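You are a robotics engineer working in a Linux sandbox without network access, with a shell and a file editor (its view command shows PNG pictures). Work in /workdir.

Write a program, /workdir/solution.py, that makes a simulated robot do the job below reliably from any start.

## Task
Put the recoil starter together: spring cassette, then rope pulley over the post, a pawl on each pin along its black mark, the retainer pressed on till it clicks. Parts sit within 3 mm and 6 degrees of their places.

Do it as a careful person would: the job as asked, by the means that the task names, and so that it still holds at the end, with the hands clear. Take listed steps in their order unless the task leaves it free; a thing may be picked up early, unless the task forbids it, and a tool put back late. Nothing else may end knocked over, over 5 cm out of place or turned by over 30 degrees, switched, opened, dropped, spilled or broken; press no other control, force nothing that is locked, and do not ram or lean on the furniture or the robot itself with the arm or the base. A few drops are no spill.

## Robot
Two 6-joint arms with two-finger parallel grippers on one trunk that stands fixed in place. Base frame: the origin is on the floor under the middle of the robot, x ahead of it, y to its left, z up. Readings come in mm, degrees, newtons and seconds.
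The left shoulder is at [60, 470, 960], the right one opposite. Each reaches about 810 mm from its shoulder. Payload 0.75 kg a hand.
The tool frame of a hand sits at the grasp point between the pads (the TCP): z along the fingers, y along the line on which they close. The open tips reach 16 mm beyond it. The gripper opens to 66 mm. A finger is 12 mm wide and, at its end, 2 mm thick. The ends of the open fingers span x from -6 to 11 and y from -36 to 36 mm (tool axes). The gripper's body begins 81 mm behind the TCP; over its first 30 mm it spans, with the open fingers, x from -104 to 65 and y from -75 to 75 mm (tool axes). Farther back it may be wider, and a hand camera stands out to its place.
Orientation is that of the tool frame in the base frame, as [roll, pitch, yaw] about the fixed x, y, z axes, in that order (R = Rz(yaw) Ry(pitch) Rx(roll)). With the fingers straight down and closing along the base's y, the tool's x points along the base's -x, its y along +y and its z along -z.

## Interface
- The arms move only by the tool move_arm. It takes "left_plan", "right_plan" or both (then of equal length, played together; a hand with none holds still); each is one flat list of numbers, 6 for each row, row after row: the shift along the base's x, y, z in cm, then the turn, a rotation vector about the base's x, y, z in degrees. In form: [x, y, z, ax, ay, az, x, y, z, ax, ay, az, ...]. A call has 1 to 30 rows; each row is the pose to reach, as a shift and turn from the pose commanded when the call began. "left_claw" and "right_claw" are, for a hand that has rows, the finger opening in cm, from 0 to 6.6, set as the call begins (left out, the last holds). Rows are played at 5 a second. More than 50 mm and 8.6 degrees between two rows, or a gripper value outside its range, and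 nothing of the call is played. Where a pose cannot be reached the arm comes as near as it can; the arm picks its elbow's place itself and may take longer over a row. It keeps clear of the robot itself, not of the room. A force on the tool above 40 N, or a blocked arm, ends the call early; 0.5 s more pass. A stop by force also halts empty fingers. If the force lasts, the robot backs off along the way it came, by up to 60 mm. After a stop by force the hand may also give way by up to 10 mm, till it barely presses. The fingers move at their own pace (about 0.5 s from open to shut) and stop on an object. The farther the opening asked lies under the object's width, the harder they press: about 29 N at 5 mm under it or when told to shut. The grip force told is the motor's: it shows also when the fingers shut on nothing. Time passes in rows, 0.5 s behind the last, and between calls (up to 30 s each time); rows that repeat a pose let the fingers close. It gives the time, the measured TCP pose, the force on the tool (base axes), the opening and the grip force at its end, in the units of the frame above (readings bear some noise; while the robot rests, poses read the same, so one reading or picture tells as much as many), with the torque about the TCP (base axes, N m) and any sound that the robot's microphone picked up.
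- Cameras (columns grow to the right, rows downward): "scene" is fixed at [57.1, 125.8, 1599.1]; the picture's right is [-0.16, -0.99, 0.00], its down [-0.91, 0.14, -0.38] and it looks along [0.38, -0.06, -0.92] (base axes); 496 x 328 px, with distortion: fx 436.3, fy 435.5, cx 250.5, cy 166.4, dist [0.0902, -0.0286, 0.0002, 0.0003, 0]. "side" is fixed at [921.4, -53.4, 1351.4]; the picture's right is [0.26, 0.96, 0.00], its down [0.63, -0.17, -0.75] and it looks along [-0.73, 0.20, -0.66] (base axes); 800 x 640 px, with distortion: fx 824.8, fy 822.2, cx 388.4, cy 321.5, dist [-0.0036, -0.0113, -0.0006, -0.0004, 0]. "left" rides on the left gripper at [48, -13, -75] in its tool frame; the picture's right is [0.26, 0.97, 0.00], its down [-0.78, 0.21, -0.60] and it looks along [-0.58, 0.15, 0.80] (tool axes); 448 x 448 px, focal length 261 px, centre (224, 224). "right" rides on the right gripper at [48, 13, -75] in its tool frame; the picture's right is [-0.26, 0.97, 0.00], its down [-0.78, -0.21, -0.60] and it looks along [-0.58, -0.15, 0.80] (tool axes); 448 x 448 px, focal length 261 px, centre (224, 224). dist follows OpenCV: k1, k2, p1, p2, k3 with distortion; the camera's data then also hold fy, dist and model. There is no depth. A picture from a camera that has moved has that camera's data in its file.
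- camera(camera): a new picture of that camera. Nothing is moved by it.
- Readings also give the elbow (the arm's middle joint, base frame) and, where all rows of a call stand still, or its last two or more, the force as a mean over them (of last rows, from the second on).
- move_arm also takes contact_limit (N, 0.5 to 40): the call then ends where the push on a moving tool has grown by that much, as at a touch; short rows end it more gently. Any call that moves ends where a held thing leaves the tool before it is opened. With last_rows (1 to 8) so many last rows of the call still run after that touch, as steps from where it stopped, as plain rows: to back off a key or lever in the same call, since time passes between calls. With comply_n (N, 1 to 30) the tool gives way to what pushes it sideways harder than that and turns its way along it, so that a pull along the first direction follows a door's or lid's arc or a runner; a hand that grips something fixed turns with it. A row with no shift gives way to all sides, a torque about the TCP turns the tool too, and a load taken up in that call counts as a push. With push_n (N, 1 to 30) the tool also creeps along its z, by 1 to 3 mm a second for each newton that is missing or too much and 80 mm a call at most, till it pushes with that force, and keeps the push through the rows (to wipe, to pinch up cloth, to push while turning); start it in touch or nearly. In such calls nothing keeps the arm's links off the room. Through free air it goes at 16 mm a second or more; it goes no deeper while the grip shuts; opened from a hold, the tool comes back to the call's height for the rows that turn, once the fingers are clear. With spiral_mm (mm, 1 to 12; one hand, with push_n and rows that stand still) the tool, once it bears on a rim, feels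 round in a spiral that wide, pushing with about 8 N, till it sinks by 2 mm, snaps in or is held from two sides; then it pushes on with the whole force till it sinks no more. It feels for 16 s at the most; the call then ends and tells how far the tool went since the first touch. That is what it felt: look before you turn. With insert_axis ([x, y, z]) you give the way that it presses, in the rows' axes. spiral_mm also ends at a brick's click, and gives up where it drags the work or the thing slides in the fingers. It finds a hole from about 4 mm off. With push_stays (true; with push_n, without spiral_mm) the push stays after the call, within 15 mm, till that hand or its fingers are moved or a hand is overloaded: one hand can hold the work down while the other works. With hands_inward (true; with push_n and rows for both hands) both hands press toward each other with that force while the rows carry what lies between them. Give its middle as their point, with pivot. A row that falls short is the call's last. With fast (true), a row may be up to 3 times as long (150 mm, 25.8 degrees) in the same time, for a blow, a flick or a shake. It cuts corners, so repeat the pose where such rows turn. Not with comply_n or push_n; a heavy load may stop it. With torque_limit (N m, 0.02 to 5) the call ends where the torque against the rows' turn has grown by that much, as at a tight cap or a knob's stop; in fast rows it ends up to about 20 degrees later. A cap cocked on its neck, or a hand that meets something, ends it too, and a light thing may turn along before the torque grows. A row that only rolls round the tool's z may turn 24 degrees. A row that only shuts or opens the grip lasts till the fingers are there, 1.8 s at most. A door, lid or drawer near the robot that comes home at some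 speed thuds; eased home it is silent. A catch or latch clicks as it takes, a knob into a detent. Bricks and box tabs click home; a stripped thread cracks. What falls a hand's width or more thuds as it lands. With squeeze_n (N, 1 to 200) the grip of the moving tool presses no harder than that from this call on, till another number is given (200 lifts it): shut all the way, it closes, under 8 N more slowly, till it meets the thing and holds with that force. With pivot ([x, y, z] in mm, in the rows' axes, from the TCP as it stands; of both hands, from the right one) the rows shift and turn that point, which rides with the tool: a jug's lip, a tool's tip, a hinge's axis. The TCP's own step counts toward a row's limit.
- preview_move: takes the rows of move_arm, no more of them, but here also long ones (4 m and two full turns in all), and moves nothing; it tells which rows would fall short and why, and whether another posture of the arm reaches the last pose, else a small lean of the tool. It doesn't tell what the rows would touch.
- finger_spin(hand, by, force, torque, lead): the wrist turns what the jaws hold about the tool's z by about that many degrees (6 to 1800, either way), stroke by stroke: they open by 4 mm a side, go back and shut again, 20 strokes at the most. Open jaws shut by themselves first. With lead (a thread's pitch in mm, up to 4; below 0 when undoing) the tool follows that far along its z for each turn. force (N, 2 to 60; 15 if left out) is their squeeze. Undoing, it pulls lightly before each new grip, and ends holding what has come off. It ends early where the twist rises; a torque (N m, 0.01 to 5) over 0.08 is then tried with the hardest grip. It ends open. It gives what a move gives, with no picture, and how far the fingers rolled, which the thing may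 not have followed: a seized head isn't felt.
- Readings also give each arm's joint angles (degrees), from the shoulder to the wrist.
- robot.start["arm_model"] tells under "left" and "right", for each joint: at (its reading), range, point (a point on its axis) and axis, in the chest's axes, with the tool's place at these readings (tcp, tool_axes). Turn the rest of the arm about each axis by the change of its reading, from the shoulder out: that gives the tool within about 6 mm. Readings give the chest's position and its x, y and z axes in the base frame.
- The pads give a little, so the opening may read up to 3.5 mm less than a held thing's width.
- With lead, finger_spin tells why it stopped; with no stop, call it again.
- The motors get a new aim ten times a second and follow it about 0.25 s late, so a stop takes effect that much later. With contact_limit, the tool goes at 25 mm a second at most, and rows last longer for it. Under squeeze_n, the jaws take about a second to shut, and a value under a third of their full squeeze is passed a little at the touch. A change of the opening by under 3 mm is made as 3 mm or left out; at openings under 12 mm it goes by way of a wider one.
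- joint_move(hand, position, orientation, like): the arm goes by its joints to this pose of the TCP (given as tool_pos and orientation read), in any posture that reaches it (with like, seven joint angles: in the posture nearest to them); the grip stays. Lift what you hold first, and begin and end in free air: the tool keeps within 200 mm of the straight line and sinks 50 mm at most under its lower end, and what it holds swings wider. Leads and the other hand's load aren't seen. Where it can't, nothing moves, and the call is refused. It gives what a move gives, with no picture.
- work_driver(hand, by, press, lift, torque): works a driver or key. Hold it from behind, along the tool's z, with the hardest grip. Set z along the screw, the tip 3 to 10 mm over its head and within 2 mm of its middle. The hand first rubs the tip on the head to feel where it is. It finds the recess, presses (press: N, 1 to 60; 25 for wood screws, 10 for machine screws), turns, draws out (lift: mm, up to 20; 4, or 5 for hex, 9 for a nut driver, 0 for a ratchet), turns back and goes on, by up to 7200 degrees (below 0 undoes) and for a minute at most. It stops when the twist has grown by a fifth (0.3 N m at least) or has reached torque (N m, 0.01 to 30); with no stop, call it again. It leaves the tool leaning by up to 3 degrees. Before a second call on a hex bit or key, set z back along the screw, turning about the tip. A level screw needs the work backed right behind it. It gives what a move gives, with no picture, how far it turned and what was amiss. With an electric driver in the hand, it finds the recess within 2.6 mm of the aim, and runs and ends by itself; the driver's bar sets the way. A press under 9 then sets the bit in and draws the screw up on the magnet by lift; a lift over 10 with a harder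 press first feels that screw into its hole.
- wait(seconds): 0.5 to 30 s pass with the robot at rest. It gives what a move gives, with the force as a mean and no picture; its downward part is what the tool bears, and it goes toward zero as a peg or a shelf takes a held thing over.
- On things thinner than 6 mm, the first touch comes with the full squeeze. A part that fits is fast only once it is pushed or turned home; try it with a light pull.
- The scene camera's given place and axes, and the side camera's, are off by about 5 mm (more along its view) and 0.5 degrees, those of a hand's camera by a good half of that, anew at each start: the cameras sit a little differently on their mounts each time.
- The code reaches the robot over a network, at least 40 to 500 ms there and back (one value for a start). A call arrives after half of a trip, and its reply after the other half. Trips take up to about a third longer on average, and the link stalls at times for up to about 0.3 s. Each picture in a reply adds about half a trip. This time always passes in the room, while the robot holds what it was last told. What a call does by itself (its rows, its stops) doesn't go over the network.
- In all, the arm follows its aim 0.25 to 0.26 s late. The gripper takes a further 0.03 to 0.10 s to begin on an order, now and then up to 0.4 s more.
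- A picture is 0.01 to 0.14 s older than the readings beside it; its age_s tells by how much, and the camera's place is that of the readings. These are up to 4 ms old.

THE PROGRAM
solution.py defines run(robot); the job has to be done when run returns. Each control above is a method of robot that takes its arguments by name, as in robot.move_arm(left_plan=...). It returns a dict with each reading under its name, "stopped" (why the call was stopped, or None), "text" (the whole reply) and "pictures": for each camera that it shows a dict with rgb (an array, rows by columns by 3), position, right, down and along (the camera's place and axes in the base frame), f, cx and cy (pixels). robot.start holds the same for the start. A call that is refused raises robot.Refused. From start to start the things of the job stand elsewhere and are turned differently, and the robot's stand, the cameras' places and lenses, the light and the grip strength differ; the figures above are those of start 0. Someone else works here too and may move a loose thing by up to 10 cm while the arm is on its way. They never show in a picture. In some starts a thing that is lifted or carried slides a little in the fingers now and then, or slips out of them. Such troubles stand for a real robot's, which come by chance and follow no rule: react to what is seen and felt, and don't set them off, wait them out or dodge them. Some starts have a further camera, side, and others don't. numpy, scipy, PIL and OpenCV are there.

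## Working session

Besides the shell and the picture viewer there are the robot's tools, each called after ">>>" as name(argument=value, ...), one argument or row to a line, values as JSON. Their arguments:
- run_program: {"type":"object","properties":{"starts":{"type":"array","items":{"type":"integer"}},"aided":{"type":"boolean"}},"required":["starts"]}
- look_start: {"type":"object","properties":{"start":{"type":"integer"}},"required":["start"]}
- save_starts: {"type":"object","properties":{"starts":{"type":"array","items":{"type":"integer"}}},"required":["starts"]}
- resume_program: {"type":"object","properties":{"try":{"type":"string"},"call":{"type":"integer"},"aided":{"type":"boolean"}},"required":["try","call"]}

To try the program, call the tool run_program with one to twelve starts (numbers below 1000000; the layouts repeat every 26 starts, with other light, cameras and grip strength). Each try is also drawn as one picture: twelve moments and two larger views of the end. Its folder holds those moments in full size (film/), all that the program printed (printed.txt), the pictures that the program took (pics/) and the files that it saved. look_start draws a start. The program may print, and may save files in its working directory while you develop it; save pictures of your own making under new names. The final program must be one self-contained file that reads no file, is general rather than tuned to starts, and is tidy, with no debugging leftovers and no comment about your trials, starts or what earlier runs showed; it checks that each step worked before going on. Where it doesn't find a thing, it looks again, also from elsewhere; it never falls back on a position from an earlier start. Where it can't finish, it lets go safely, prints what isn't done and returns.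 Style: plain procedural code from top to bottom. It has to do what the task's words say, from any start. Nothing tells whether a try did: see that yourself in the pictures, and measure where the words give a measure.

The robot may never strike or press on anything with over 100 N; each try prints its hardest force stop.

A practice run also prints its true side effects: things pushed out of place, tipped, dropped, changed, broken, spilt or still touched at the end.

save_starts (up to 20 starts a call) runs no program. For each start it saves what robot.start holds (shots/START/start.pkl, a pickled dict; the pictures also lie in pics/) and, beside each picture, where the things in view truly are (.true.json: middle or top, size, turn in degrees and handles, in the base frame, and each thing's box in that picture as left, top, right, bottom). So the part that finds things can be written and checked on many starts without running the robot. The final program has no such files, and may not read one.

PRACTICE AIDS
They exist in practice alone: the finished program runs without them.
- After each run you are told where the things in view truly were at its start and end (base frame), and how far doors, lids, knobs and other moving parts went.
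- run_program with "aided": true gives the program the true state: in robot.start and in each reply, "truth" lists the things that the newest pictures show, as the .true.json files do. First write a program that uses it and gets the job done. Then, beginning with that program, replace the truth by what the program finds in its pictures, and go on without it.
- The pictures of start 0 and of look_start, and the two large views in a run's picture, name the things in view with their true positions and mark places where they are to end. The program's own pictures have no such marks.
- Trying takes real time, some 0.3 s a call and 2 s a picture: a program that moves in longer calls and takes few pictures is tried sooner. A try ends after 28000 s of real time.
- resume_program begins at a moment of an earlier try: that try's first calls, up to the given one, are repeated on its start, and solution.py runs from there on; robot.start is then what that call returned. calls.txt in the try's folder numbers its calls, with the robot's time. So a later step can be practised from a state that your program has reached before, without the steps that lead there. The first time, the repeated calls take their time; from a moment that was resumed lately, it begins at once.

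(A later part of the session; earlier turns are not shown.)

```bash
cd /workdir && sed -n 1,270p src/g_job.py
```

```text
# ------------------------------------------------------------------ planning

HOVER = 64.0                # things are carried this high, over the housing's post


def new_grip(shut, opening, width, tilt, risk, misfit=np.eye(4)):
    """A way to hold a part: the tool's pose on it before and after the fingers shut and draw
    it straight, the opening to come with, the width held and a price for its being unsure."""
    return SimpleNamespace(pose=misfit @ shut, shut=shut, opening=opening, width=width, tilt=tilt, risk=risk)


def grips(kind, to_seat=True):
    """The grips for a part. To be seated, a pawl is held across its head with its inner flank flat on a pad,
    or the finger would not fit in beside the post. Else it may also be taken askew, or by its ends.
    The pulley must not come between the camera and the housing."""
    height, opening, width = {"cassette": (1.5, 66, 54.4), "pulley": (14.5, 66, 52.0),
                              "pawl": (3.5, 42, 10.5), "retainer": (7.0, 46, 20.5)}[kind]
    ways = [(0, spin, 0, width, 0) for spin in range(0, 360, 15)]
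    if kind == "pawl":
        ways = [(skew / 18, spin + side * PAWL_TAPER, side * skew, width, (skew / 15) ** 2) for spin in (0, 180)
                for side, skew in ([(-1, 0)] if to_seat else product((-1, 1), (0, 22, 44)))]
        if not to_seat:
            ways += [(7.7, spin, 0, 26.0, 24) for spin in (85, 90, 95, 265, 270, 275)]
    holds, least = [], -20 if kind == "pulley" and to_seat else -40
    for (along, spin, skew, width, risk), tilt in product(ways, range(least, 55, 5)):
        slant = 5 * np.sin(np.radians(tilt))
        tips = (slant, 0, max(height, 1 + abs(slant)) if kind == "pawl" else height + abs(slant))
        shut = pose((along, 0, 0), spin) @ pose(tips, 0, 180 - tilt) @ pose(-FINGERTIP)
        holds.append(new_grip(shut, opening, width, tilt, risk, pose(yaw=skew)))
    return holds


def tight_grips(kind):
    """The grips for a part that lies askew or hemmed in, with the fingers only a little open.
    A pawl may be rolled a little between the pads, or be held by its ends from far round its side."""
    rolls = [pose((0, 0, 4.5)) @ from_vector((0, 0, 0, roll, 0, 0)) @ pose((0, 0, -4.5)) for roll in (0, 20, -20)]
    holds = []
    for grip, roll, spare in product(grips(kind, False), rolls[:3 if kind == "pawl" else 1], (8, 14)):
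        misfit = roll @ grip.pose @ inv(grip.shut)
        if grip.risk < 20:
            holds.append(new_grip(grip.shut, min(WIDE_OPEN, grip.width + spare + norm(to_vector(misfit)[3:]) / 4),
                                  grip.width, grip.tilt, grip.risk + lean_of(roll) / 10 + 10 / spare, misfit))
    spins = (80, 90, 100, 260, 270, 280) if kind == "pawl" else ()
    for spin, tilt, depth, spare in product(spins, range(-70, 45, 5), (0, 1.2, 2.4, 3.6), (8, 14)):
        shut = pose((7.7, 0, 4.5), spin, 180 - tilt) @ pose((0, 0, depth) - FINGERTIP)
        holds.append(new_grip(shut, 26 + spare, 26.0, tilt, 12 - 2 * depth + 10 / spare))
    return holds


def seat_price(world, arm, frame, grip, solids):
    """The cost of holding a part at its seat. The camera judges best from straight above,
    and an outstretched arm is unsteady."""
    elbow = joints_for(arm, raised(frame @ grip.pose, 30))[2]
    return (cost(world, arm, frame @ grip.pose, HAND_POINTS, solids) + ((grip.tilt + 26) / 45) ** 2
            + (max(0, 58 - elbow) / 8) ** 2)


def seat_options(world, arm, thing):
    """For each grip that will do, the easiest seat: price, grip, base and place."""
    solids, options, known = cylinders(others(world, thing)), [], {}
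    places = [(base, place, base.pose @ place) for base, place in seats(world, thing.kind)]
    sequel = [0] * len(places)
    if thing.kind == "pulley":
        sequel = [min(50, *(seat_price(world, other, frame @ PINS[0], grip, solids)
                            for other in world.arms for grip in grips("pawl")[::2])) for _, _, frame in places]
    for grip in grips(thing.kind):
        prices = []
        for (_, _, frame), extra in zip(places, sequel):
            key = tuple(np.round(frame @ grip.pose, 2).ravel())
            if key not in known:
                known[key] = seat_price(world, arm, frame, grip, solids)
            prices.append(known[key] + 2 * extra)
        if min(prices) < np.inf:
            options.append((min(prices) - 2 * min(sequel), grip, *places[np.argmin(prices)][:2]))
    return options


def pick_price(world, arm, thing, grip):
    solids = cylinders(others(world, thing))
    return (cost(world, arm, thing.pose @ grip.pose, hand_points(grip.opening), solids) + grip.risk
            + 0.7 * (not arm.calibrated) + 2 * world.failures * world.chance.random())


def plan_rescue(world, thing):
    """Arm and grip for a part that lies askew or on top of something. The fingers have to fit
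    in between what is around it, and should come down level with each other."""
    solids, options = cylinders(others(world, thing)), []
    with_bench = np.vstack([solids, (*thing.pose[:2, 3], 200, BENCH_HEIGHT - 2, -np.inf)])
    faces = [thing.pose @ face for face in FACES[:2 if thing.kind == "pawl" else 1]]
    for face, arm, grip in product(faces, world.arms, tight_grips(thing.kind)):
        tool = face @ grip.pose
        price = cost(world, arm, tool, HAND_POINTS, solids)
        if price < np.inf:
            gap = min(clearance(world, tool, hand_points(opening), with_bench)
                      for opening in np.linspace(grip.opening, grip.width + 2, 3))
            price += grip.risk + max(0, 2.5 - gap) ** 2 + (tool[2, 1] / 0.2) ** 2 + 2 * (not arm.calibrated)
            if gap > -4:
                options.append((price + 2 * world.failures * world.chance.random(), face, arm, grip))
    if not options:
        raise Failure(f"no hand can get at the {thing.kind}")
    _, thing.pose, arm, grip = min(options, key=lambda option: option[0])
    note('RESCUE', _, arm.side, 'tilt', grip.tilt, 'open', grip.opening, grip.width, 'risk', grip.risk, 'z', (thing.pose @ grip.pose)[:3, 2], 'y', (thing.pose @ grip.pose)[:3, 1], 'gap', clearance(world, thing.pose @ grip.pose, hand_points(grip.opening), with_bench))
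    return arm, grip, None, None


def free_spots(world, thing):
    """Spots on the bench with room for a part."""
    bench, solids = known_bench(world), np.vstack([cylinders(others(world, thing)), world.clutter])
    return [spot for spot in GRID[::10, ::10].reshape(-1, 2) if depth_in(bench, spot) > RADIUS[thing.kind] - 15
            and (norm(solids[:, :2] - spot, axis=1) - solids[:, 2]).min() > RADIUS[thing.kind] + 28]


def resting_place(world, arm):
    """Where an arm can put back what it holds: where that came from, or near there.
    If the hand cannot lean back far enough to lay it flat, it has to topple the rest of the way."""
    thing, grasp = arm.grasp.thing, arm.grasp
    points, solids = hand_points(arm.opening + 16, (thing.kind, grasp.pose)), cylinders(others(world, thing))
    rest = min(0, 35 - np.degrees(np.arcsin(grasp.pose[0, 2])))
    attitude = inv(grasp.pose) @ pose(FINGERTIP, 0, rest) @ pose(-FINGERTIP) @ grasp.pose
    home = thing.home[:2, 3]
    frames = [pose((*spot, BENCH_HEIGHT), yaw_of(thing.home) + turn) @ attitude
              for spot in [home] + sorted(free_spots(world, thing), key=lambda spot: norm(spot - home))[:40]
              for turn in range(0, 360, 30)]
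    return min(frames, key=lambda frame: cost(world, arm, frame @ inv(grasp.pose), points, solids)
               + norm(frame[:2, 3] - home) / 30 + norm(to_vector(inv(held_pose(arm)) @ frame)) / 60)


def plan_relay(world, thing, endings):
    """The easiest way to set a part down where an arm can take it on to its seat."""
    solids, spots, best = cylinders(others(world, thing)), free_spots(world, thing), (np.inf,)
    for arm, (finisher, options) in product(world.arms, endings):
        picks = sorted(((pick_price(world, arm, thing, grip), grip) for grip in grips(thing.kind, False)),
                       key=lambda pick: pick[0])[:12]
        options = sorted(options, key=lambda option: option[0])[:12]
        if not options or picks[0][0] + options[0][0] > best[0]:
            continue
        spots.sort(key=lambda spot: max(distance(arm, spot) - 40, distance(finisher, spot), 480)
                   + 0.1 * norm(spot - thing.pose[:2, 3]))
        for spot, yaw in product(spots[:12:2], range(0, 360, 20)):
            frame = pose((*spot, BENCH_HEIGHT), yaw)
            first, grip = min(((price + strain(arm, frame @ grip.shut), grip) for price, grip in picks),
                              key=lambda leg: leg[0])
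            second, last = min(((option[0] + strain(finisher, frame @ option[1].pose), option[1])
                                for option in options), key=lambda leg: leg[0])
            price = first / 2 + min(second, 30 + distance(finisher, spot) / 20) + 0.7 * (not finisher.calibrated)
            if price < best[0] and all(clearance(world, frame @ hold.shut, hand_points(hold.opening), solids) > 10
                                       for hold in (grip, last)):
                best = price, arm, grip, None, frame
    return best


def plan(world, thing):
    """The next move of a part: arm, grip, base and place; without a base, a stop on the bench."""
    endings = [(arm, seat_options(world, arm, thing)) for arm in world.arms]
    moves = [(price + pick_price(world, arm, thing, grip), arm, grip, base, place)
             for arm, options in endings for price, grip, base, place in options]
    best = min(moves, key=lambda option: option[0], default=(np.inf,))
    easiest = min([option[0] for _, options in endings for option in options], default=np.inf)
    if best[0] > easiest + 6:
        relay = plan_relay(world, thing, endings)
        note(' direct', best[0], 'relay', relay[0], 'easiest', easiest)
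        best = relay if relay[0] + 3 < best[0] else best
    if best[0] == np.inf:
        raise Failure(f"no arm can bring the {thing.kind} to its seat")
    note('PLAN', thing.kind, best[0], best[1].side, 'tilt', best[2].tilt, 'w', best[2].width, 'relay' if best[3] is None else 'seat', best[4][:2, 3], joints_for(best[1], thing.pose @ best[2].pose))
    return best[1:]


# ------------------------------------------------------------------ handling a part

def held_pose(arm):
    return tool_of(arm) @ arm.grasp.pose


def holding(arm):
    return arm.grasp is not None and abs(arm.opening - arm.grasp.grip.width) < 1 + 0.07 * arm.grasp.grip.width


def rise(arm, height=HOVER):
    """Lift the fingertips, or the underside of what they hold, to a height over the bench."""
    tool = tool_of(arm)
    lowest = held_pose(arm)[2, 3] if arm.grasp else carry_points(tool, FINGERTIP)[2] - 2
    if BENCH_HEIGHT + height - lowest > 3:
        move(arm, raised(tool, BENCH_HEIGHT + height - lowest), step=9)


def take(world, arm, thing, grip):
    """Come down on a part, looking on the way, grip it and lift it."""
    thing.measured = False
    set_opening(arm, grip.opening)
    travel(world, arm, raised(thing.pose @ grip.pose, max(35, BENCH_HEIGHT + HOVER - thing.pose[2, 3])))
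    flat = lies_flat(thing.pose)
    for height, span in ((22, 18), (0, 5)):
        picture = behind(hand_picture(arm), ("post", world.housing.pose))
        keep('over_' + thing.kind, arm, picture)
        guess = raised(thing.pose, BENCH_HEIGHT - thing.pose[2, 3]) if flat else thing.pose
        found, quality = wide_fit(picture, thing.kind, guess, span, ON_BENCH if flat else 3 * ASKEW,
                                  NEAR_YAWS.get(thing.kind, (0,)))
        note('  over', quality, to_vector(inv(thing.pose) @ found), found[2, 3] - BENCH_HEIGHT)
        if quality < SEEN:
            raise Failure(f"the {thing.kind} is not where it was")
        thing.pose = level(found) if flat else found
        goal = thing.pose @ grip.pose
        move(arm, raised(goal, height + 14), raised(goal, height + 2), step=8)
    settle(arm, raised(goal, 2))
    height = lower(arm, goal, FINGERTIP, beyond=0 if flat else 0.7)
    if height > 4:
        raise Failure(f"the fingers do not get down beside the {thing.kind}")
    if thing.kind == "retainer" and height < -2.2:
        settle(arm, goal, across=1.5, upright=1.5)
    if thing.kind == "retainer" or height > 1:
        relax(arm)
    note('  grip at', miss(arm, arm.joints, goal, FINGERTIP))
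    in_hand = inv(tool_of(arm)) @ thing.pose
    in_hand[1, 3] = inv(grip.shut)[1, 3]
    if thing.kind == "pawl":
        in_hand[:3, :3] = inv(grip.shut)[:3, :3]
    for squeeze in (6 if thing.kind == "pawl" else 200, 200):
        set_opening(arm, 0, squeeze_n=squeeze)
        note('  shut', arm.opening, miss(arm, arm.joints, goal, FINGERTIP))
    arm.grasp = SimpleNamespace(thing=thing, pose=in_hand, prior=in_hand, grip=grip)
    if flat or thing.home is None:
        thing.home = thing.pose
        world.stands.append(thing.pose[:2, 3])
    note('  width', arm.opening)
    if not holding(arm):
        raise Failure(f"the fingers have missed the {thing.kind}")
    rise(arm)
    picture = hand_picture(arm)
    keep('held_' + thing.kind, arm, picture)
    sight_held(arm, picture)


def sight_held(arm, picture):
    """Measure how the part lies in the fingers. It may have slid along the pads, or turned between them."""
    grasp, tool = arm.grasp, tool_of(arm)
    kind, guess, yaw = grasp.thing.kind, tool @ grasp.prior, bearing(grasp.prior[1, :2]) - 90
    if not holding(arm):
        raise Failure(f"the {kind} has slipped out of the fingers")

    def seek(doubt, slides, drops=(0,), spins=(0,)):
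        return best_fit([close_fit(picture, kind, guess, doubt, guess @ pose((*slide * heading(yaw), -drop), spin))
                         for slide, drop, spin in product(slides, drops, spins)])

    found, quality = seek(doubts(2.5, 0.6, 0.7, 1, 1, 12 if kind == "pulley" else 3, yaw=yaw), (0, 2, -2))
    note('  held', quality, to_vector(inv(guess @ pose(yaw=yaw)) @ found @ pose(yaw=yaw)))
    if quality < 0.88:
        slid = seek(doubts(4, 0.6, 3, 1, 6, 12, yaw=yaw), (0, 3, -3, 6, -6), (0, 3, -3, 6),
                    (0, 15, -15) if kind == "pawl" else (0,))
        note('  loose', slid[1], to_vector(inv(guess @ pose(yaw=yaw)) @ slid[0] @ pose(yaw=yaw)))
        if slid[1] > quality + 0.12:
            found, quality = slid
            grasp.prior = inv(tool) @ found
    if quality < CLEAR[kind] - 0.25:
        keep('heldbad_' + kind, arm, picture)
        raise Failure(f"the {kind} lies badly in the fingers")
    grasp.pose = inv(tool) @ found


def aim(world, arm, base, place):
    """From one picture of both the part and its seat: the tool pose at which it sits."""
    picture, kind = hand_picture(arm), arm.grasp.thing.kind
    keep('aim_' + kind, arm, picture)
    sight_held(arm, picture)
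    if kind == "pawl" and abs(yaw_of(arm.grasp.grip.shut @ arm.grasp.pose)) > 9:
        raise Failure("the pawl has turned in the fingers")
    sight_assembly(world, behind(picture, (kind, held_pose(arm))))
    target = base.pose @ place
    if kind != "pawl":
        target = pose(target[:3, 3], yaw_of(held_pose(arm)))
```

```bash
cd /workdir && sed -n 271,525p src/g_job.py; cat src/z_dev.py
```

```text
    return target @ inv(arm.grasp.pose)


def release(arm, spread=16.0):
    """Open the fingers by so much and lift them away."""
    thing = arm.grasp.thing
    thing.pose, thing.measured, arm.grasp = level(held_pose(arm)), False, None
    set_opening(arm, min(WIDE_OPEN, arm.opening + spread))
    keep('open_' + thing.kind, arm, hand_picture(arm))
    rise(arm, max(HOVER, thing.pose[2, 3] - BENCH_HEIGHT + 30))
    set_opening(arm, WIDE_OPEN)


def put_down(world, arm, frame):
    """Set the held part on the bench."""
    goal = frame @ inv(arm.grasp.pose)
    travel(world, arm, raised(goal, HOVER))
    move(arm, raised(goal, 8), step=9)
    lower(arm, goal, arm.grasp.pose[:3, 3], beyond=2)
    relax(arm)
    release(arm)


def roll_to_mark(world, arm, place):
    """The pulley may have turned under the pawl that is held on its pin: roll the hand after it.
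    Gives the pawl's height over its seat, as last seen."""
    for tries_left in (2, 1, 0):
        error = miss(arm, arm.joints, aim(world, arm, world.pulley, place), arm.grasp.pose[:3, 3])
        note('  ROLL', -error[5], 'height', -error[2])
        if -error[2] > 3.5 or abs(error[5]) < 2.2 or not tries_left:
            return -error[2]
        send(arm, [arm.command @ pose(yaw=np.clip(error[5], -7, 7) / tool_of(arm)[2, 2])] * 2)


def insert(world, arm, base, place):
    """Line the held part up over its post or pin and let it down; if it catches, try again."""
    kind, entry = arm.grasp.thing.kind, ENTRY[arm.grasp.thing.kind]
    travel(world, arm, raised(base.pose @ place @ inv(arm.grasp.pose), entry + 21))
    goal = aim(world, arm, base, place)
    move(arm, raised(goal, entry + 13), step=6)
    settle(arm, raised(goal, entry + 13), arm.grasp.pose[:3, 3], across=1.2)
    for along, across in ((0, 0), (0, 0), (0.9, 0), (-0.9, 0), (0, 0.9), (0, -0.9), (1.8, 0), (-1.8, 0)):
        shift = pose(pose(yaw=yaw_of(goal))[:3, :3] @ (along, across, 0))
        for _ in range(4):
            move(arm, raised(shift @ goal, entry + 4), step=3)
            settle(arm, raised(shift @ goal, entry + 4), arm.grasp.pose[:3, 3], across=0.5, upright=1.6)
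            goal = aim(world, arm, base, place)
            error = miss(arm, steady_joints(arm), shift @ goal, arm.grasp.pose[:3, 3])
            note('  lined', error)
            if norm(error[:2]) < 1 and norm(error[3:]) < 3:
                break
        height = lower(arm, shift @ goal, arm.grasp.pose[:3, 3], -1.3 if kind == "pawl" else 4, entry)
        note('  LOWERED', kind, height)
        if kind == "pawl":
            height = roll_to_mark(world, arm, place)
        if height < {"pawl": 3.5, "retainer": 5}.get(kind, 2.5):
            return
        move(arm, raised(tool_of(arm), entry + 4 - height), step=4, free=False)
        goal = aim(world, arm, base, place)
    raise Failure(f"the {kind} does not go on")


def pinched_span(tool):
    """From where to where, across the fingers, a pawl reaches in between the pads of a tool on it."""
    rim = teardrop(PAWL_HEAD, PAWL_TIP, PAWL_LENGTH, count=60)[0]
    x, y, z = (carry_points(inv(tool), [(*point, z) for point in rim for z in (5, 7, 9)]) - FINGERTIP).T
    between = y[(np.abs(x) < 5.4) & (z < 0)]
    return between.min(), between.max()


def plan_pinch(world, pawl):
    """Arm, tool pose on the pulley and opening with which to swing a pawl toward its mark."""
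    solids, options = cylinders(others(world, pawl)), []
    post = cylinders([SimpleNamespace(kind="post", pose=world.housing.pose)])
    for grip, skew in product(grips("pawl"), (0, 15, -15, 30, -30, 45, -45)):
        ahead = 2.5 + max(grip.pose[0, 2], -5 * grip.pose[0, 2])
        tool = pose((PAWL_LENGTH, 0, 1), skew) @ pose((ahead, 0, 0), PAWL_TAPER) @ grip.pose
        low, high = pinched_span(tool)
        tool = tool @ pose((0, (low + high) / 2, 0))
        for arm, most in product(world.arms, (30, 18, 9)):
            swing = np.clip(off_mark(pawl), -most, most)
            opening = high - low + 2 * (PAWL_LENGTH * abs(np.sin(np.radians(swing))) + 2.5)
            place = pin_of(pawl) @ pose(yaw=off_mark(pawl) - swing) @ tool
            price = seat_price(world, arm, world.pulley.pose @ place @ inv(grip.pose), grip, solids)
            if price < np.inf:
                gap = clearance(world, world.pulley.pose @ place, hand_points(opening), post)
                price += (4 / gap if gap > 1 else np.inf) + (skew / 20) ** 2 + 2 * arm.parked - abs(swing) / 4
                options.append((price, arm, place, opening))
    best = min(options, key=lambda option: option[0], default=(np.inf,))
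    if best[0] == np.inf:
        raise Failure("no arm can get at the pawl's tip")
    note('PINCH', best[0], best[1].side, best[3], 'yaw', yaw_of(inv(pin_of(pawl)) @ best[2]), joints_for(best[1], world.pulley.pose @ best[2]))
    return best[1:]


def turn_to_mark(world, pawl):
    """Swing a pawl round its pin: the fingers close gently on its tip, over the mark's."""
    arm, place, opening = plan_pinch(world, pawl)
    use(world, arm)
    travel(world, arm, raised(world.pulley.pose @ place, 26))
    for height, across in ((16, 1.2), (8, 0.6), (0, 0.5)):
        picture = hand_picture(arm)
        keep('pinch_pawl', arm, picture)
        sight_assembly(world, picture)
        set_opening(arm, opening)
        goal = raised(world.pulley.pose @ place, height)
        move(arm, goal, step=4)
        settle(arm, goal, across=across, upright=1.5)
    note('  pinch at', to_vector(inv(goal) @ tool_of(arm)))
    set_opening(arm, 0, squeeze_n=6)
    note('  pinched', arm.opening)
    set_opening(arm, opening)
    rise(arm)
    set_opening(arm, WIDE_OPEN)


def inspect_pawls(world):
    """See both pawls on their pins, and give the one that lies farther off its mark."""
    spot, pawls = world.housing.pose[:2, 3], seated(world, "pawl")
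    arm = min(world.arms, key=lambda arm: distance(arm, spot) + 150 * arm.parked)
    use(world, arm)
    for turn in (0, 50, -50, 0):
        picture = look_at(world, arm, spot, turn, 20, 85)
        keep('inspect_pawl', arm, picture)
        seen = sight_assembly(world, picture)
        note('  MARKS', len(seen), np.array([off_mark(pawl) for pawl in pawls]))
        if len(seen) == 2:
            return max(pawls, key=lambda pawl: abs(off_mark(pawl)))
        for pawl in pawls:
            if all(pawl is not other for other in seen):
                picture = behind(picture, ("post", world.housing.pose))
                found = sight_pawl(picture, world.pulley.pose @ pin_of(pawl), 2.4, range(-120, 121, 8))
                if found is not None:
                    pawl.place = inv(world.pulley.pose) @ found
        place_housing(world, world.housing.pose)
    for pawl in pawls:
        if all(pawl is not other for other in seen):
            pawl.base, pawl.measured = None, False
    raise Failure("a pawl is not on its pin")


def align_pawls(world):
    for count in range(8):
        pawl = inspect_pawls(world)
        if abs(off_mark(pawl)) < 3 + 0.3 * count:
            return
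        turn_to_mark(world, pawl)
    raise Failure("a pawl does not come to lie along its mark")


def press_home(arm):
    """Press the held retainer straight down, harder and harder, until it clicks.
    Each joint is led by as much as it gives under that push."""
    start = backward(arm.side, arm.command)
    lead = -effects(arm, arm.joints, arm.grasp.pose[:3, 3])[2] * GIVE
    commands = [forward(arm.side, start + lead * push) for push in range(0, 70, 5)]
    for count in range(1, len(commands)):
        if arm.clicked or arm.reply[arm.side + "_force"][2] > 32:
            break
        send(arm, [commands[count]] * 2)
        note('  push', count, carry_points(held_pose(arm), (0, 0, 0)), arm.reply[arm.side + '_force'], arm.clicked)
    send(arm, commands[count - 1::-1])
    if not arm.clicked:
        raise Failure("the retainer does not click")


def check_seat(world, arm, thing, base, place):
    """Look at a part that has been let go."""
    picture = hand_picture(arm)
    keep('after_' + thing.kind, arm, picture)
    sight_assembly(world, behind(picture, (thing.kind, thing.pose)))
    if not sight_seated(world, picture, thing, base, place):
        raise Failure(f"the {thing.kind} is not to be seen at its place")


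# ------------------------------------------------------------------ the job

def recover(world, arm):
    """After a mishap, put back what a hand still holds and lift the hand clear."""
    for thing in world.things[1:]:
        thing.measured = False
    if arm.parked:
        return
    set_opening(arm, 0 if holding(arm) else min(WIDE_OPEN, arm.opening + 16))
    if holding(arm) and arm.grasp.thing.base is None:
        rise(arm)
        if not world.housing.measured:
            survey(world)
        put_down(world, arm, resting_place(world, arm))
    elif holding(arm):
        release(arm)
    elif arm.grasp:
        arm.grasp.thing.pose = pose((*held_pose(arm)[:2, 3], BENCH_HEIGHT))
    arm.grasp = None
    rise(arm)


def let_go(world, arm):
    """Set down what a hand holds right where it is."""
    if holding(arm):
        frame = held_pose(arm)
        lower(arm, raised(tool_of(arm), BENCH_HEIGHT - frame[2, 3]), arm.grasp.pose[:3, 3], beyond=2)
        release(arm)
    arm.grasp = None
    rise(arm)


def install(world, kind):
    """Bring a part of this kind to its seat, if need be with stops on the bench."""
    if not world.housing.measured:
        find_housing(world)
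    for _ in range(8):
        thing = find(world, kind)
        if thing.base is not None:
            return
        arm, grip, base, place = (plan if lies_flat(thing.pose) else plan_rescue)(world, thing)
        if not arm.calibrated:
            calibrate(world, arm)
            continue
        if kind == "retainer" and base is not None:
            align_pawls(world)
        use(world, arm)
        take(world, arm, thing, grip)
        if base is not None:
            break
        put_down(world, arm, resting_place(world, arm) if place is None else place)
    else:
        raise Failure(f"the {kind} cannot be brought within reach")
    arm.clicked = False
    insert(world, arm, base, place)
    if kind == "retainer":
        press_home(arm)
        thing.base, thing.place = base, place
    if kind != "pawl":
        relax(arm)
    release(arm, 3.3 if kind == "pawl" else 16)
    check_seat(world, arm, thing, base, place)


def to_do(world):
    return [thing.kind for thing in sorted(world.things[1:], key=lambda thing: SEAT[thing.kind]) if thing.base is None]


def run(robot):
    world = new_world(robot)
    while to_do(world) and world.failures < 6:
        if attempt(install, world, to_do(world)[0]):
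            world.failures = 0
        else:
            world.failures += 1
            for arm in world.arms:
                attempt(recover, world, arm) or attempt(let_go, world, arm)
    for arm in world.arms:
        attempt(park, world, arm)
    print("Not done: " + ", ".join(to_do(world)) if to_do(world) else "The starter is assembled.")


import pickle, time, traceback, os
np.set_printoptions(precision=2, suppress=True, linewidth=200)
LOG, NOTES, T0 = [], [], time.time()
def note(*a):
    NOTES.append(' '.join(str(np.round(x, 2) if isinstance(x, (float, np.floating, np.ndarray)) else x) for x in a))
note.moves = []
def keep(name, arm, picture):
    LOG.append((name, arm.side, SimpleNamespace(**{k: v for k, v in vars(picture).items() if k != 'channels'}), tool_of(arm), arm.opening, arm.grasp and arm.grasp.prior, snap(WORLD[0])))
    note(f'  [{len(LOG) - 1} {name} t={arm.reply["time"]}]')
def snap(world):
    robot = world.robot
    world.robot = None
    for arm in world.arms: arm.robot = None; arm.reply = {k: v for k, v in arm.reply.items() if k != 'pictures'}
    data = pickle.dumps(world)
    world.robot = robot
    for arm in world.arms: arm.robot = robot
    return data
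class Counted:
    def __init__(self, robot): self._r, self.n = robot, 0
    def __getattr__(self, name):
        value = getattr(self._r, name)
        if name in ('start', 'Refused'): return value
        def call(**k):
            self.n += 1
            reply = value(**k)
            heard = [l for l in reply['text'].split('\n') if l.startswith(('heard', 'stopped'))]
            if heard: note('   HEARD', self.n, reply.get('time'), heard)
            return reply
        return call
_run, _print, _new_world, _install, WORLD = run, print, new_world, install, []
def print(*a):
    note('PRINT', *a); _print(str(a[0])[:110])
def new_world(robot):
    if robot.start['time'] > 1:
        path = open('/workdir/resume.txt').read().strip()
        world = pickle.load(open('/workdir/runs/' + path, 'rb')); world.robot = robot
        robot.n = int(path.split('_')[-1][:-4])
        for arm in world.arms: arm.robot = robot
        if world.clutter.shape[1] == 4: world.clutter = np.c_[world.clutter, [-np.inf] * len(world.clutter)]
    else:
        world = _new_world(robot)
    WORLD.append(world)
    return world
def install(world, kind):
    open(f'w_{kind}_{world.robot.n}.pkl', 'wb').write(snap(world))
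    note('INSTALL', kind, 'call', world.robot.n)
    if kind == 'pawl' and DROPS.get('edge') and world.failures == 0: on_edge(world, DROPS['edge'].pop(0))
    _install(world, kind)
def on_edge(world, yaw):
    thing = find(world, 'pawl')
    arm = handiest_arm(world, thing.pose[:2, 3]); use(world, arm); thing = find(world, 'pawl')
    grip = min([g for g in grips('pawl', False) if g.width > 20 and g.tilt == -35], key=lambda g: pick_price(world, arm, thing, g))
    take(world, arm, thing, grip)
    def at(spot, y):
        tool = pose((0, 0, 0), y, 180 - 45)
        return pose(np.r_[spot, BENCH_HEIGHT + 6] - carry_points(tool @ arm.grasp.pose, (7.7, 0, 4.5))) @ tool
    solids = cylinders(others(world, thing))
    tool = min([at(s, y) for s in free_spots(world, thing) for y in range(0, 360, 20)], key=lambda t: cost(world, arm, t, HAND_POINTS, solids) + yaw * world.chance.random())
    held = tool @ arm.grasp.pose; spot = held[:2, 3]
    note('DROP edge', spot, lean_of(held))
    put_down(world, arm, tool @ arm.grasp.pose)
    thing.pose = pose((*spot, BENCH_HEIGHT))
    open(f'w_edge_{world.robot.n}.pkl', 'wb').write(snap(world))
DROPS = eval(open('/workdir/drops.txt').read() or '{}')
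_insert = insert
def insert(world, arm, base, place):
    thing = arm.grasp.thing
    if not DROPS.get(thing.kind): return _insert(world, arm, base, place)
    r, way, height, side = DROPS[thing.kind].pop(0)
    tool = base.pose @ place @ inv(arm.grasp.pose)
    if r is None: spot = min(free_spots(world, thing), key=lambda s: abs(distance(arm, s) - 450) + 0.2 * norm(s - thing.home[:2, 3]))
    else: spot = world.housing.pose[:2, 3] + r * heading(way + yaw_of(base.pose @ place))
    tools = [pose(yaw=yaw) @ tool @ from_vector((0, 0, 0, side, 0, 0)) for yaw in ((0,) if r is not None else range(0, 360, 15))]
    tools = [pose(np.r_[spot, BENCH_HEIGHT + height] - (t @ arm.grasp.pose)[:3, 3]) @ t for t in tools]
    tool = min(tools, key=lambda t: cost(world, arm, t, HAND_POINTS, cylinders(others(world, thing))))
    travel(world, arm, tool)
    note('DROP', thing.kind, r, way, height, side, 'call', world.robot.n)
    set_opening(arm, min(66, arm.opening + 16))
    arm.robot.wait(seconds=1.0)
    keep('drop_' + thing.kind, arm, hand_picture(arm))
    world.failures = 0
    raise Failure('dropped for practice')
def run(robot):
    try:
        _run(Counted(robot))
    except Exception:
        note(traceback.format_exc()); raise
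    finally:
        note('real', time.time() - T0, 'cpu', time.process_time())
        pickle.dump(LOG, open('log.pkl', 'wb')); pickle.dump(note.moves, open('moves.pkl', 'wb')); open('notes.txt', 'w').write('\n'.join(NOTES) + '\n')
```

```bash
cd /workdir && cat q.sh r.sh; cat dry.py | head -60; time timeout 550 python dry.py 'range(0,4)' 2>&1 | tail -30
```

```text
#!/bin/bash
for r in "$@"; do echo "== $r"; grep -E '^(PLAN|DROP|RESCUE|  ASKEW|PRINT|INSTALL|PINCH|  (ROLL|MARKS|LOWERED|CHECK|UNSETTLED|width)|   HEARD|real|view 4)' runs/$r/notes.txt | tr -s ' ' | cut -c1-170; done
#!/bin/bash
grep -vE '^    (z|way) |^  (housing q|pulley|by pawl|pawl on|lined|held|loose|push|\[.*(aim|pinch|held|open|after))|^ (clutter|survey)|^(mount|view)' runs/$1*/notes.txt | tr -s ' ' | cut -c1-170 | sed -n "${2:-1},${3:-60}p"
import sys,pickle,json,glob,time,re,numpy as np
import solution as s
from solution import *
from builtins import print
np.set_printoptions(precision=0,suppress=True,linewidth=200)
def truth(n):
    seen={}
    for f in glob.glob(f'shots/{n}/pics/*.true.json'):
        for t in json.load(open(f))['things']: seen[(t['name'],tuple(t['centre']))]=t
    return list(seen.values())
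class R:
    class Refused(Exception): pass
def dry(n,shift=None,when=None,verbose=False):
    robot=R(); robot.start=pickle.load(open(f'shots/{n}/start.pkl','rb'))
    world=s._new_world(robot); T=truth(n); pawls=[t for t in world.things if t.kind=='pawl']; clut=[]
    for t in T:
        c=np.array(t['centre'][:2]); y=t.get('yaw',0); nm=t['name']
        if nm=='starter housing': world.housing.pose=pose((*(c-15.5*heading(y+90)),702),y)
        if nm=='spring cassette': world.things[1].pose=pose((*c,702))
        if nm=='rope pulley': world.pulley.pose=pose((*c,702),y+90-12+0)
        if nm=='retainer': world.things[5].pose=pose((*c,702))
        if nm=='starter pawl': pawls.pop().pose=pose((*(c-7.7*heading(y+90)),702),y+90)
        for k,key in (('fuel bottle','bottle'),('funnel','funnel'),('hose clips carton','carton')):
            if nm==k: clut+=[(*c,r,702+top,-np.inf) for r,top in CLUTTER[key]]
    world.clutter=np.array(clut).reshape(-1,5)
    rows=[0]; out_=[0]
    box=[pose((*t['centre'][:2],702),t['yaw']) for t in T if t['name']=='hose clips carton']; worst=[99]
    def follow(arm,path,free=True):
        for q in path:
            if arm.grasp: out_[0]=min(out_[0],depth_in(known_bench(world),(tool_at(arm,q)@arm.grasp.pose)[:,3]))
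            for b in box:
                P=carry_points(inv(b)@tool_at(arm,q),hand_points(arm.opening,arm.grasp and (arm.grasp.thing.kind,arm.grasp.pose)))
                worst[0]=min(worst[0],(np.abs(P)-(60,50,70)).max(1).min())
        arm.joints=np.clip(path[-1],*FULL_RANGE); arm.command=forward(arm.side,arm.joints); rows[0]+=len(path)+3
    def set_opening(arm,o,**k): arm.opening=o if o else W[0]
    W=[0]; take0=TAKE
    def take(world,arm,thing,grip): W[0]=grip.width; take0(world,arm,thing,grip)
    def calibrate(world,arm):
        for o in world.arms:
            if o is not arm: park(world,o)
        for v in [(0, 85, 130), (65, 60, 100), (-65, 60, 100), (0, 45, 90)]: s.look_at(world,arm,world.housing.pose[:2,3],*v)
        arm.calibrated=True; world.housing.measured=True
    def sight_loose(world,p,kind,near):
        t=min(loose(world,kind),key=lambda t:norm(t.pose[:2,3]-near)); t.measured=True; return t
    def survey(world,thorough=False):
        for a in world.arms: park(world,a)
    def lower(arm,goal,*a,**k): follow(arm,[joints_for(arm,goal)]); return 0
    def check_seat(world,arm,thing,base,place): thing.base,thing.place=base,inv(base.pose)@thing.pose
    s.__dict__.update(follow=follow,set_opening=set_opening,take=take,calibrate=calibrate,sight_loose=sight_loose,survey=survey,lower=lower,check_seat=check_seat,
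        relax=lambda a:0,hand_picture=lambda a:None,behind=lambda *a:None,keep=lambda *a:0,wide_fit=lambda p,k,g,*a:(g,1),sight_held=lambda *a:0,
        sight_assembly=lambda w,p:seated(w,'pawl'),press_home=lambda a:0,settle=lambda arm,goal,*a,**k:follow(arm,[joints_for(arm,goal)]),sight_housing=lambda w,p,d:w.housing.pose)
    s.NOTES.clear(); t0=time.process_time(); out='ok'
    try:
        for k in range(5):
            if when==k: place_housing(world,pose((*shift,0))@world.housing.pose)
            if k==4:
                for pawl in seated(world,'pawl'):
                    keepp=pawl.place; pawl.place=pawl.place@pose(yaw=7)
                    try: s.plan_pinch(world,pawl)
                    except Failure as e: s.note('PLAN nopinch')
     PINCH -0 left 15 yaw -0 [-46. 40. 90. -2. 45. 17.]
     PLAN retainer 0 left tilt 0 w 20 seat [0. 0.] [-33. 36. 109. -0. 35. 27.]
1 ok housing [476. -22.] rows 1209 cpu 3 carton 40 out 0 ways []
     PLAN cassette 4 left tilt 25 w 54 seat [0. 0.] [-36. 50. 83. 6. 22. -11.]
     PLAN pulley 5 left tilt -20 w 52 seat [0. 0.] [-49. 56. 66. 17. 71. 46.]
     PLAN pawl 2 right tilt 15 w 10 seat [17. 0.] [ 31. 49. 81. 13. 37. -41.]
     PLAN pawl 3 right tilt 15 w 10 seat [-17. 0.] [ 60. 46. 88. -16. 55. 130.]
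     PINCH 2 right 16 yaw 165 [46. 59. 54. 2. 47. -5.]
     PINCH -0 right 15 yaw -0 [ 47. 56. 58. 4. 57. -20.]
     PLAN retainer 2 right tilt 15 w 20 seat [0. 0.] [41. 41. 99. 3. 26. -6.]
2 ok housing [440.  91.] rows 1534 cpu 6 carton 16 out -16 ways ['42', '41']
     PLAN cassette 1 left tilt -10 w 54 seat [0. 0.] [-28. 46. 89. 13. 48. 68.]
     PLAN pulley 0 left tilt 5 w 52 seat [0. 0.] [-28. 59. 57. 1. 59. -15.]
     PLAN pawl 12 left tilt -35 w 10 relay [500. 240.] [-55. 68. 49. 32. 37. 126.]
     PLAN pawl 0 left tilt 0 w 10 seat [17. 0.] [-27. 49. 80. 0. 51. -57.]
     PLAN pawl 10 left tilt 35 w 10 relay [480. 200.] [-36. 68. 49. -22. 32. 36.]
     PLAN pawl 0 left tilt 0 w 10 seat [-17. 0.] [-32. 50. 79. 0. 51. -62.]
     PINCH -0 left 15 yaw 180 [-46. 57. 56. 0. 67. -11.]
     PINCH -0 left 15 yaw -0 [-44. 45. 80. 1. 50. -9.]
     PLAN retainer 8 right tilt 30 w 20 seat [0. 0.] [ 34. 51. 82. 33. 24. -54.]
3 ok housing [397. -77.] rows 1674 cpu 5 carton 39 out 0 ways []
     PLAN cassette 5 left tilt 25 w 54 seat [0. 0.] [-46. 51. 81. 1. 23. -2.]
     PLAN cassette 4 left tilt 25 w 54 seat [0. 0.] [-46. 51. 81. 1. 23. -2.]
     PLAN pulley 1 right tilt -10 w 52 seat [0. 0.] [65. 60. 55. 9. 70. 56.]
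     PLAN pawl 3 right tilt 15 w 10 seat [17. 0.] [60. 65. 47. -2. 52. 6.]
     PLAN pawl 0 left tilt 0 w 10 relay [320. 0.] [-44. 48. 83. -0. 49. 34.]
     PLAN pawl 0 right tilt 0 w 10 seat [-17. 0.] [61. 56. 65. -0. 59. 52.]
     PINCH -0 right 15 yaw 180 [ 50. 57. 56. -2. 72. -26.]
     PINCH -0 right 15 yaw -0 [ 49. 42. 86. 3. 48. -30.]
     PLAN retainer 0 right tilt 0 w 20 seat [0. 0.] [32. 41. 96. -0. 43. 2.]
real	0m25.182s
user	0m24.754s
sys	0m0.156s
```

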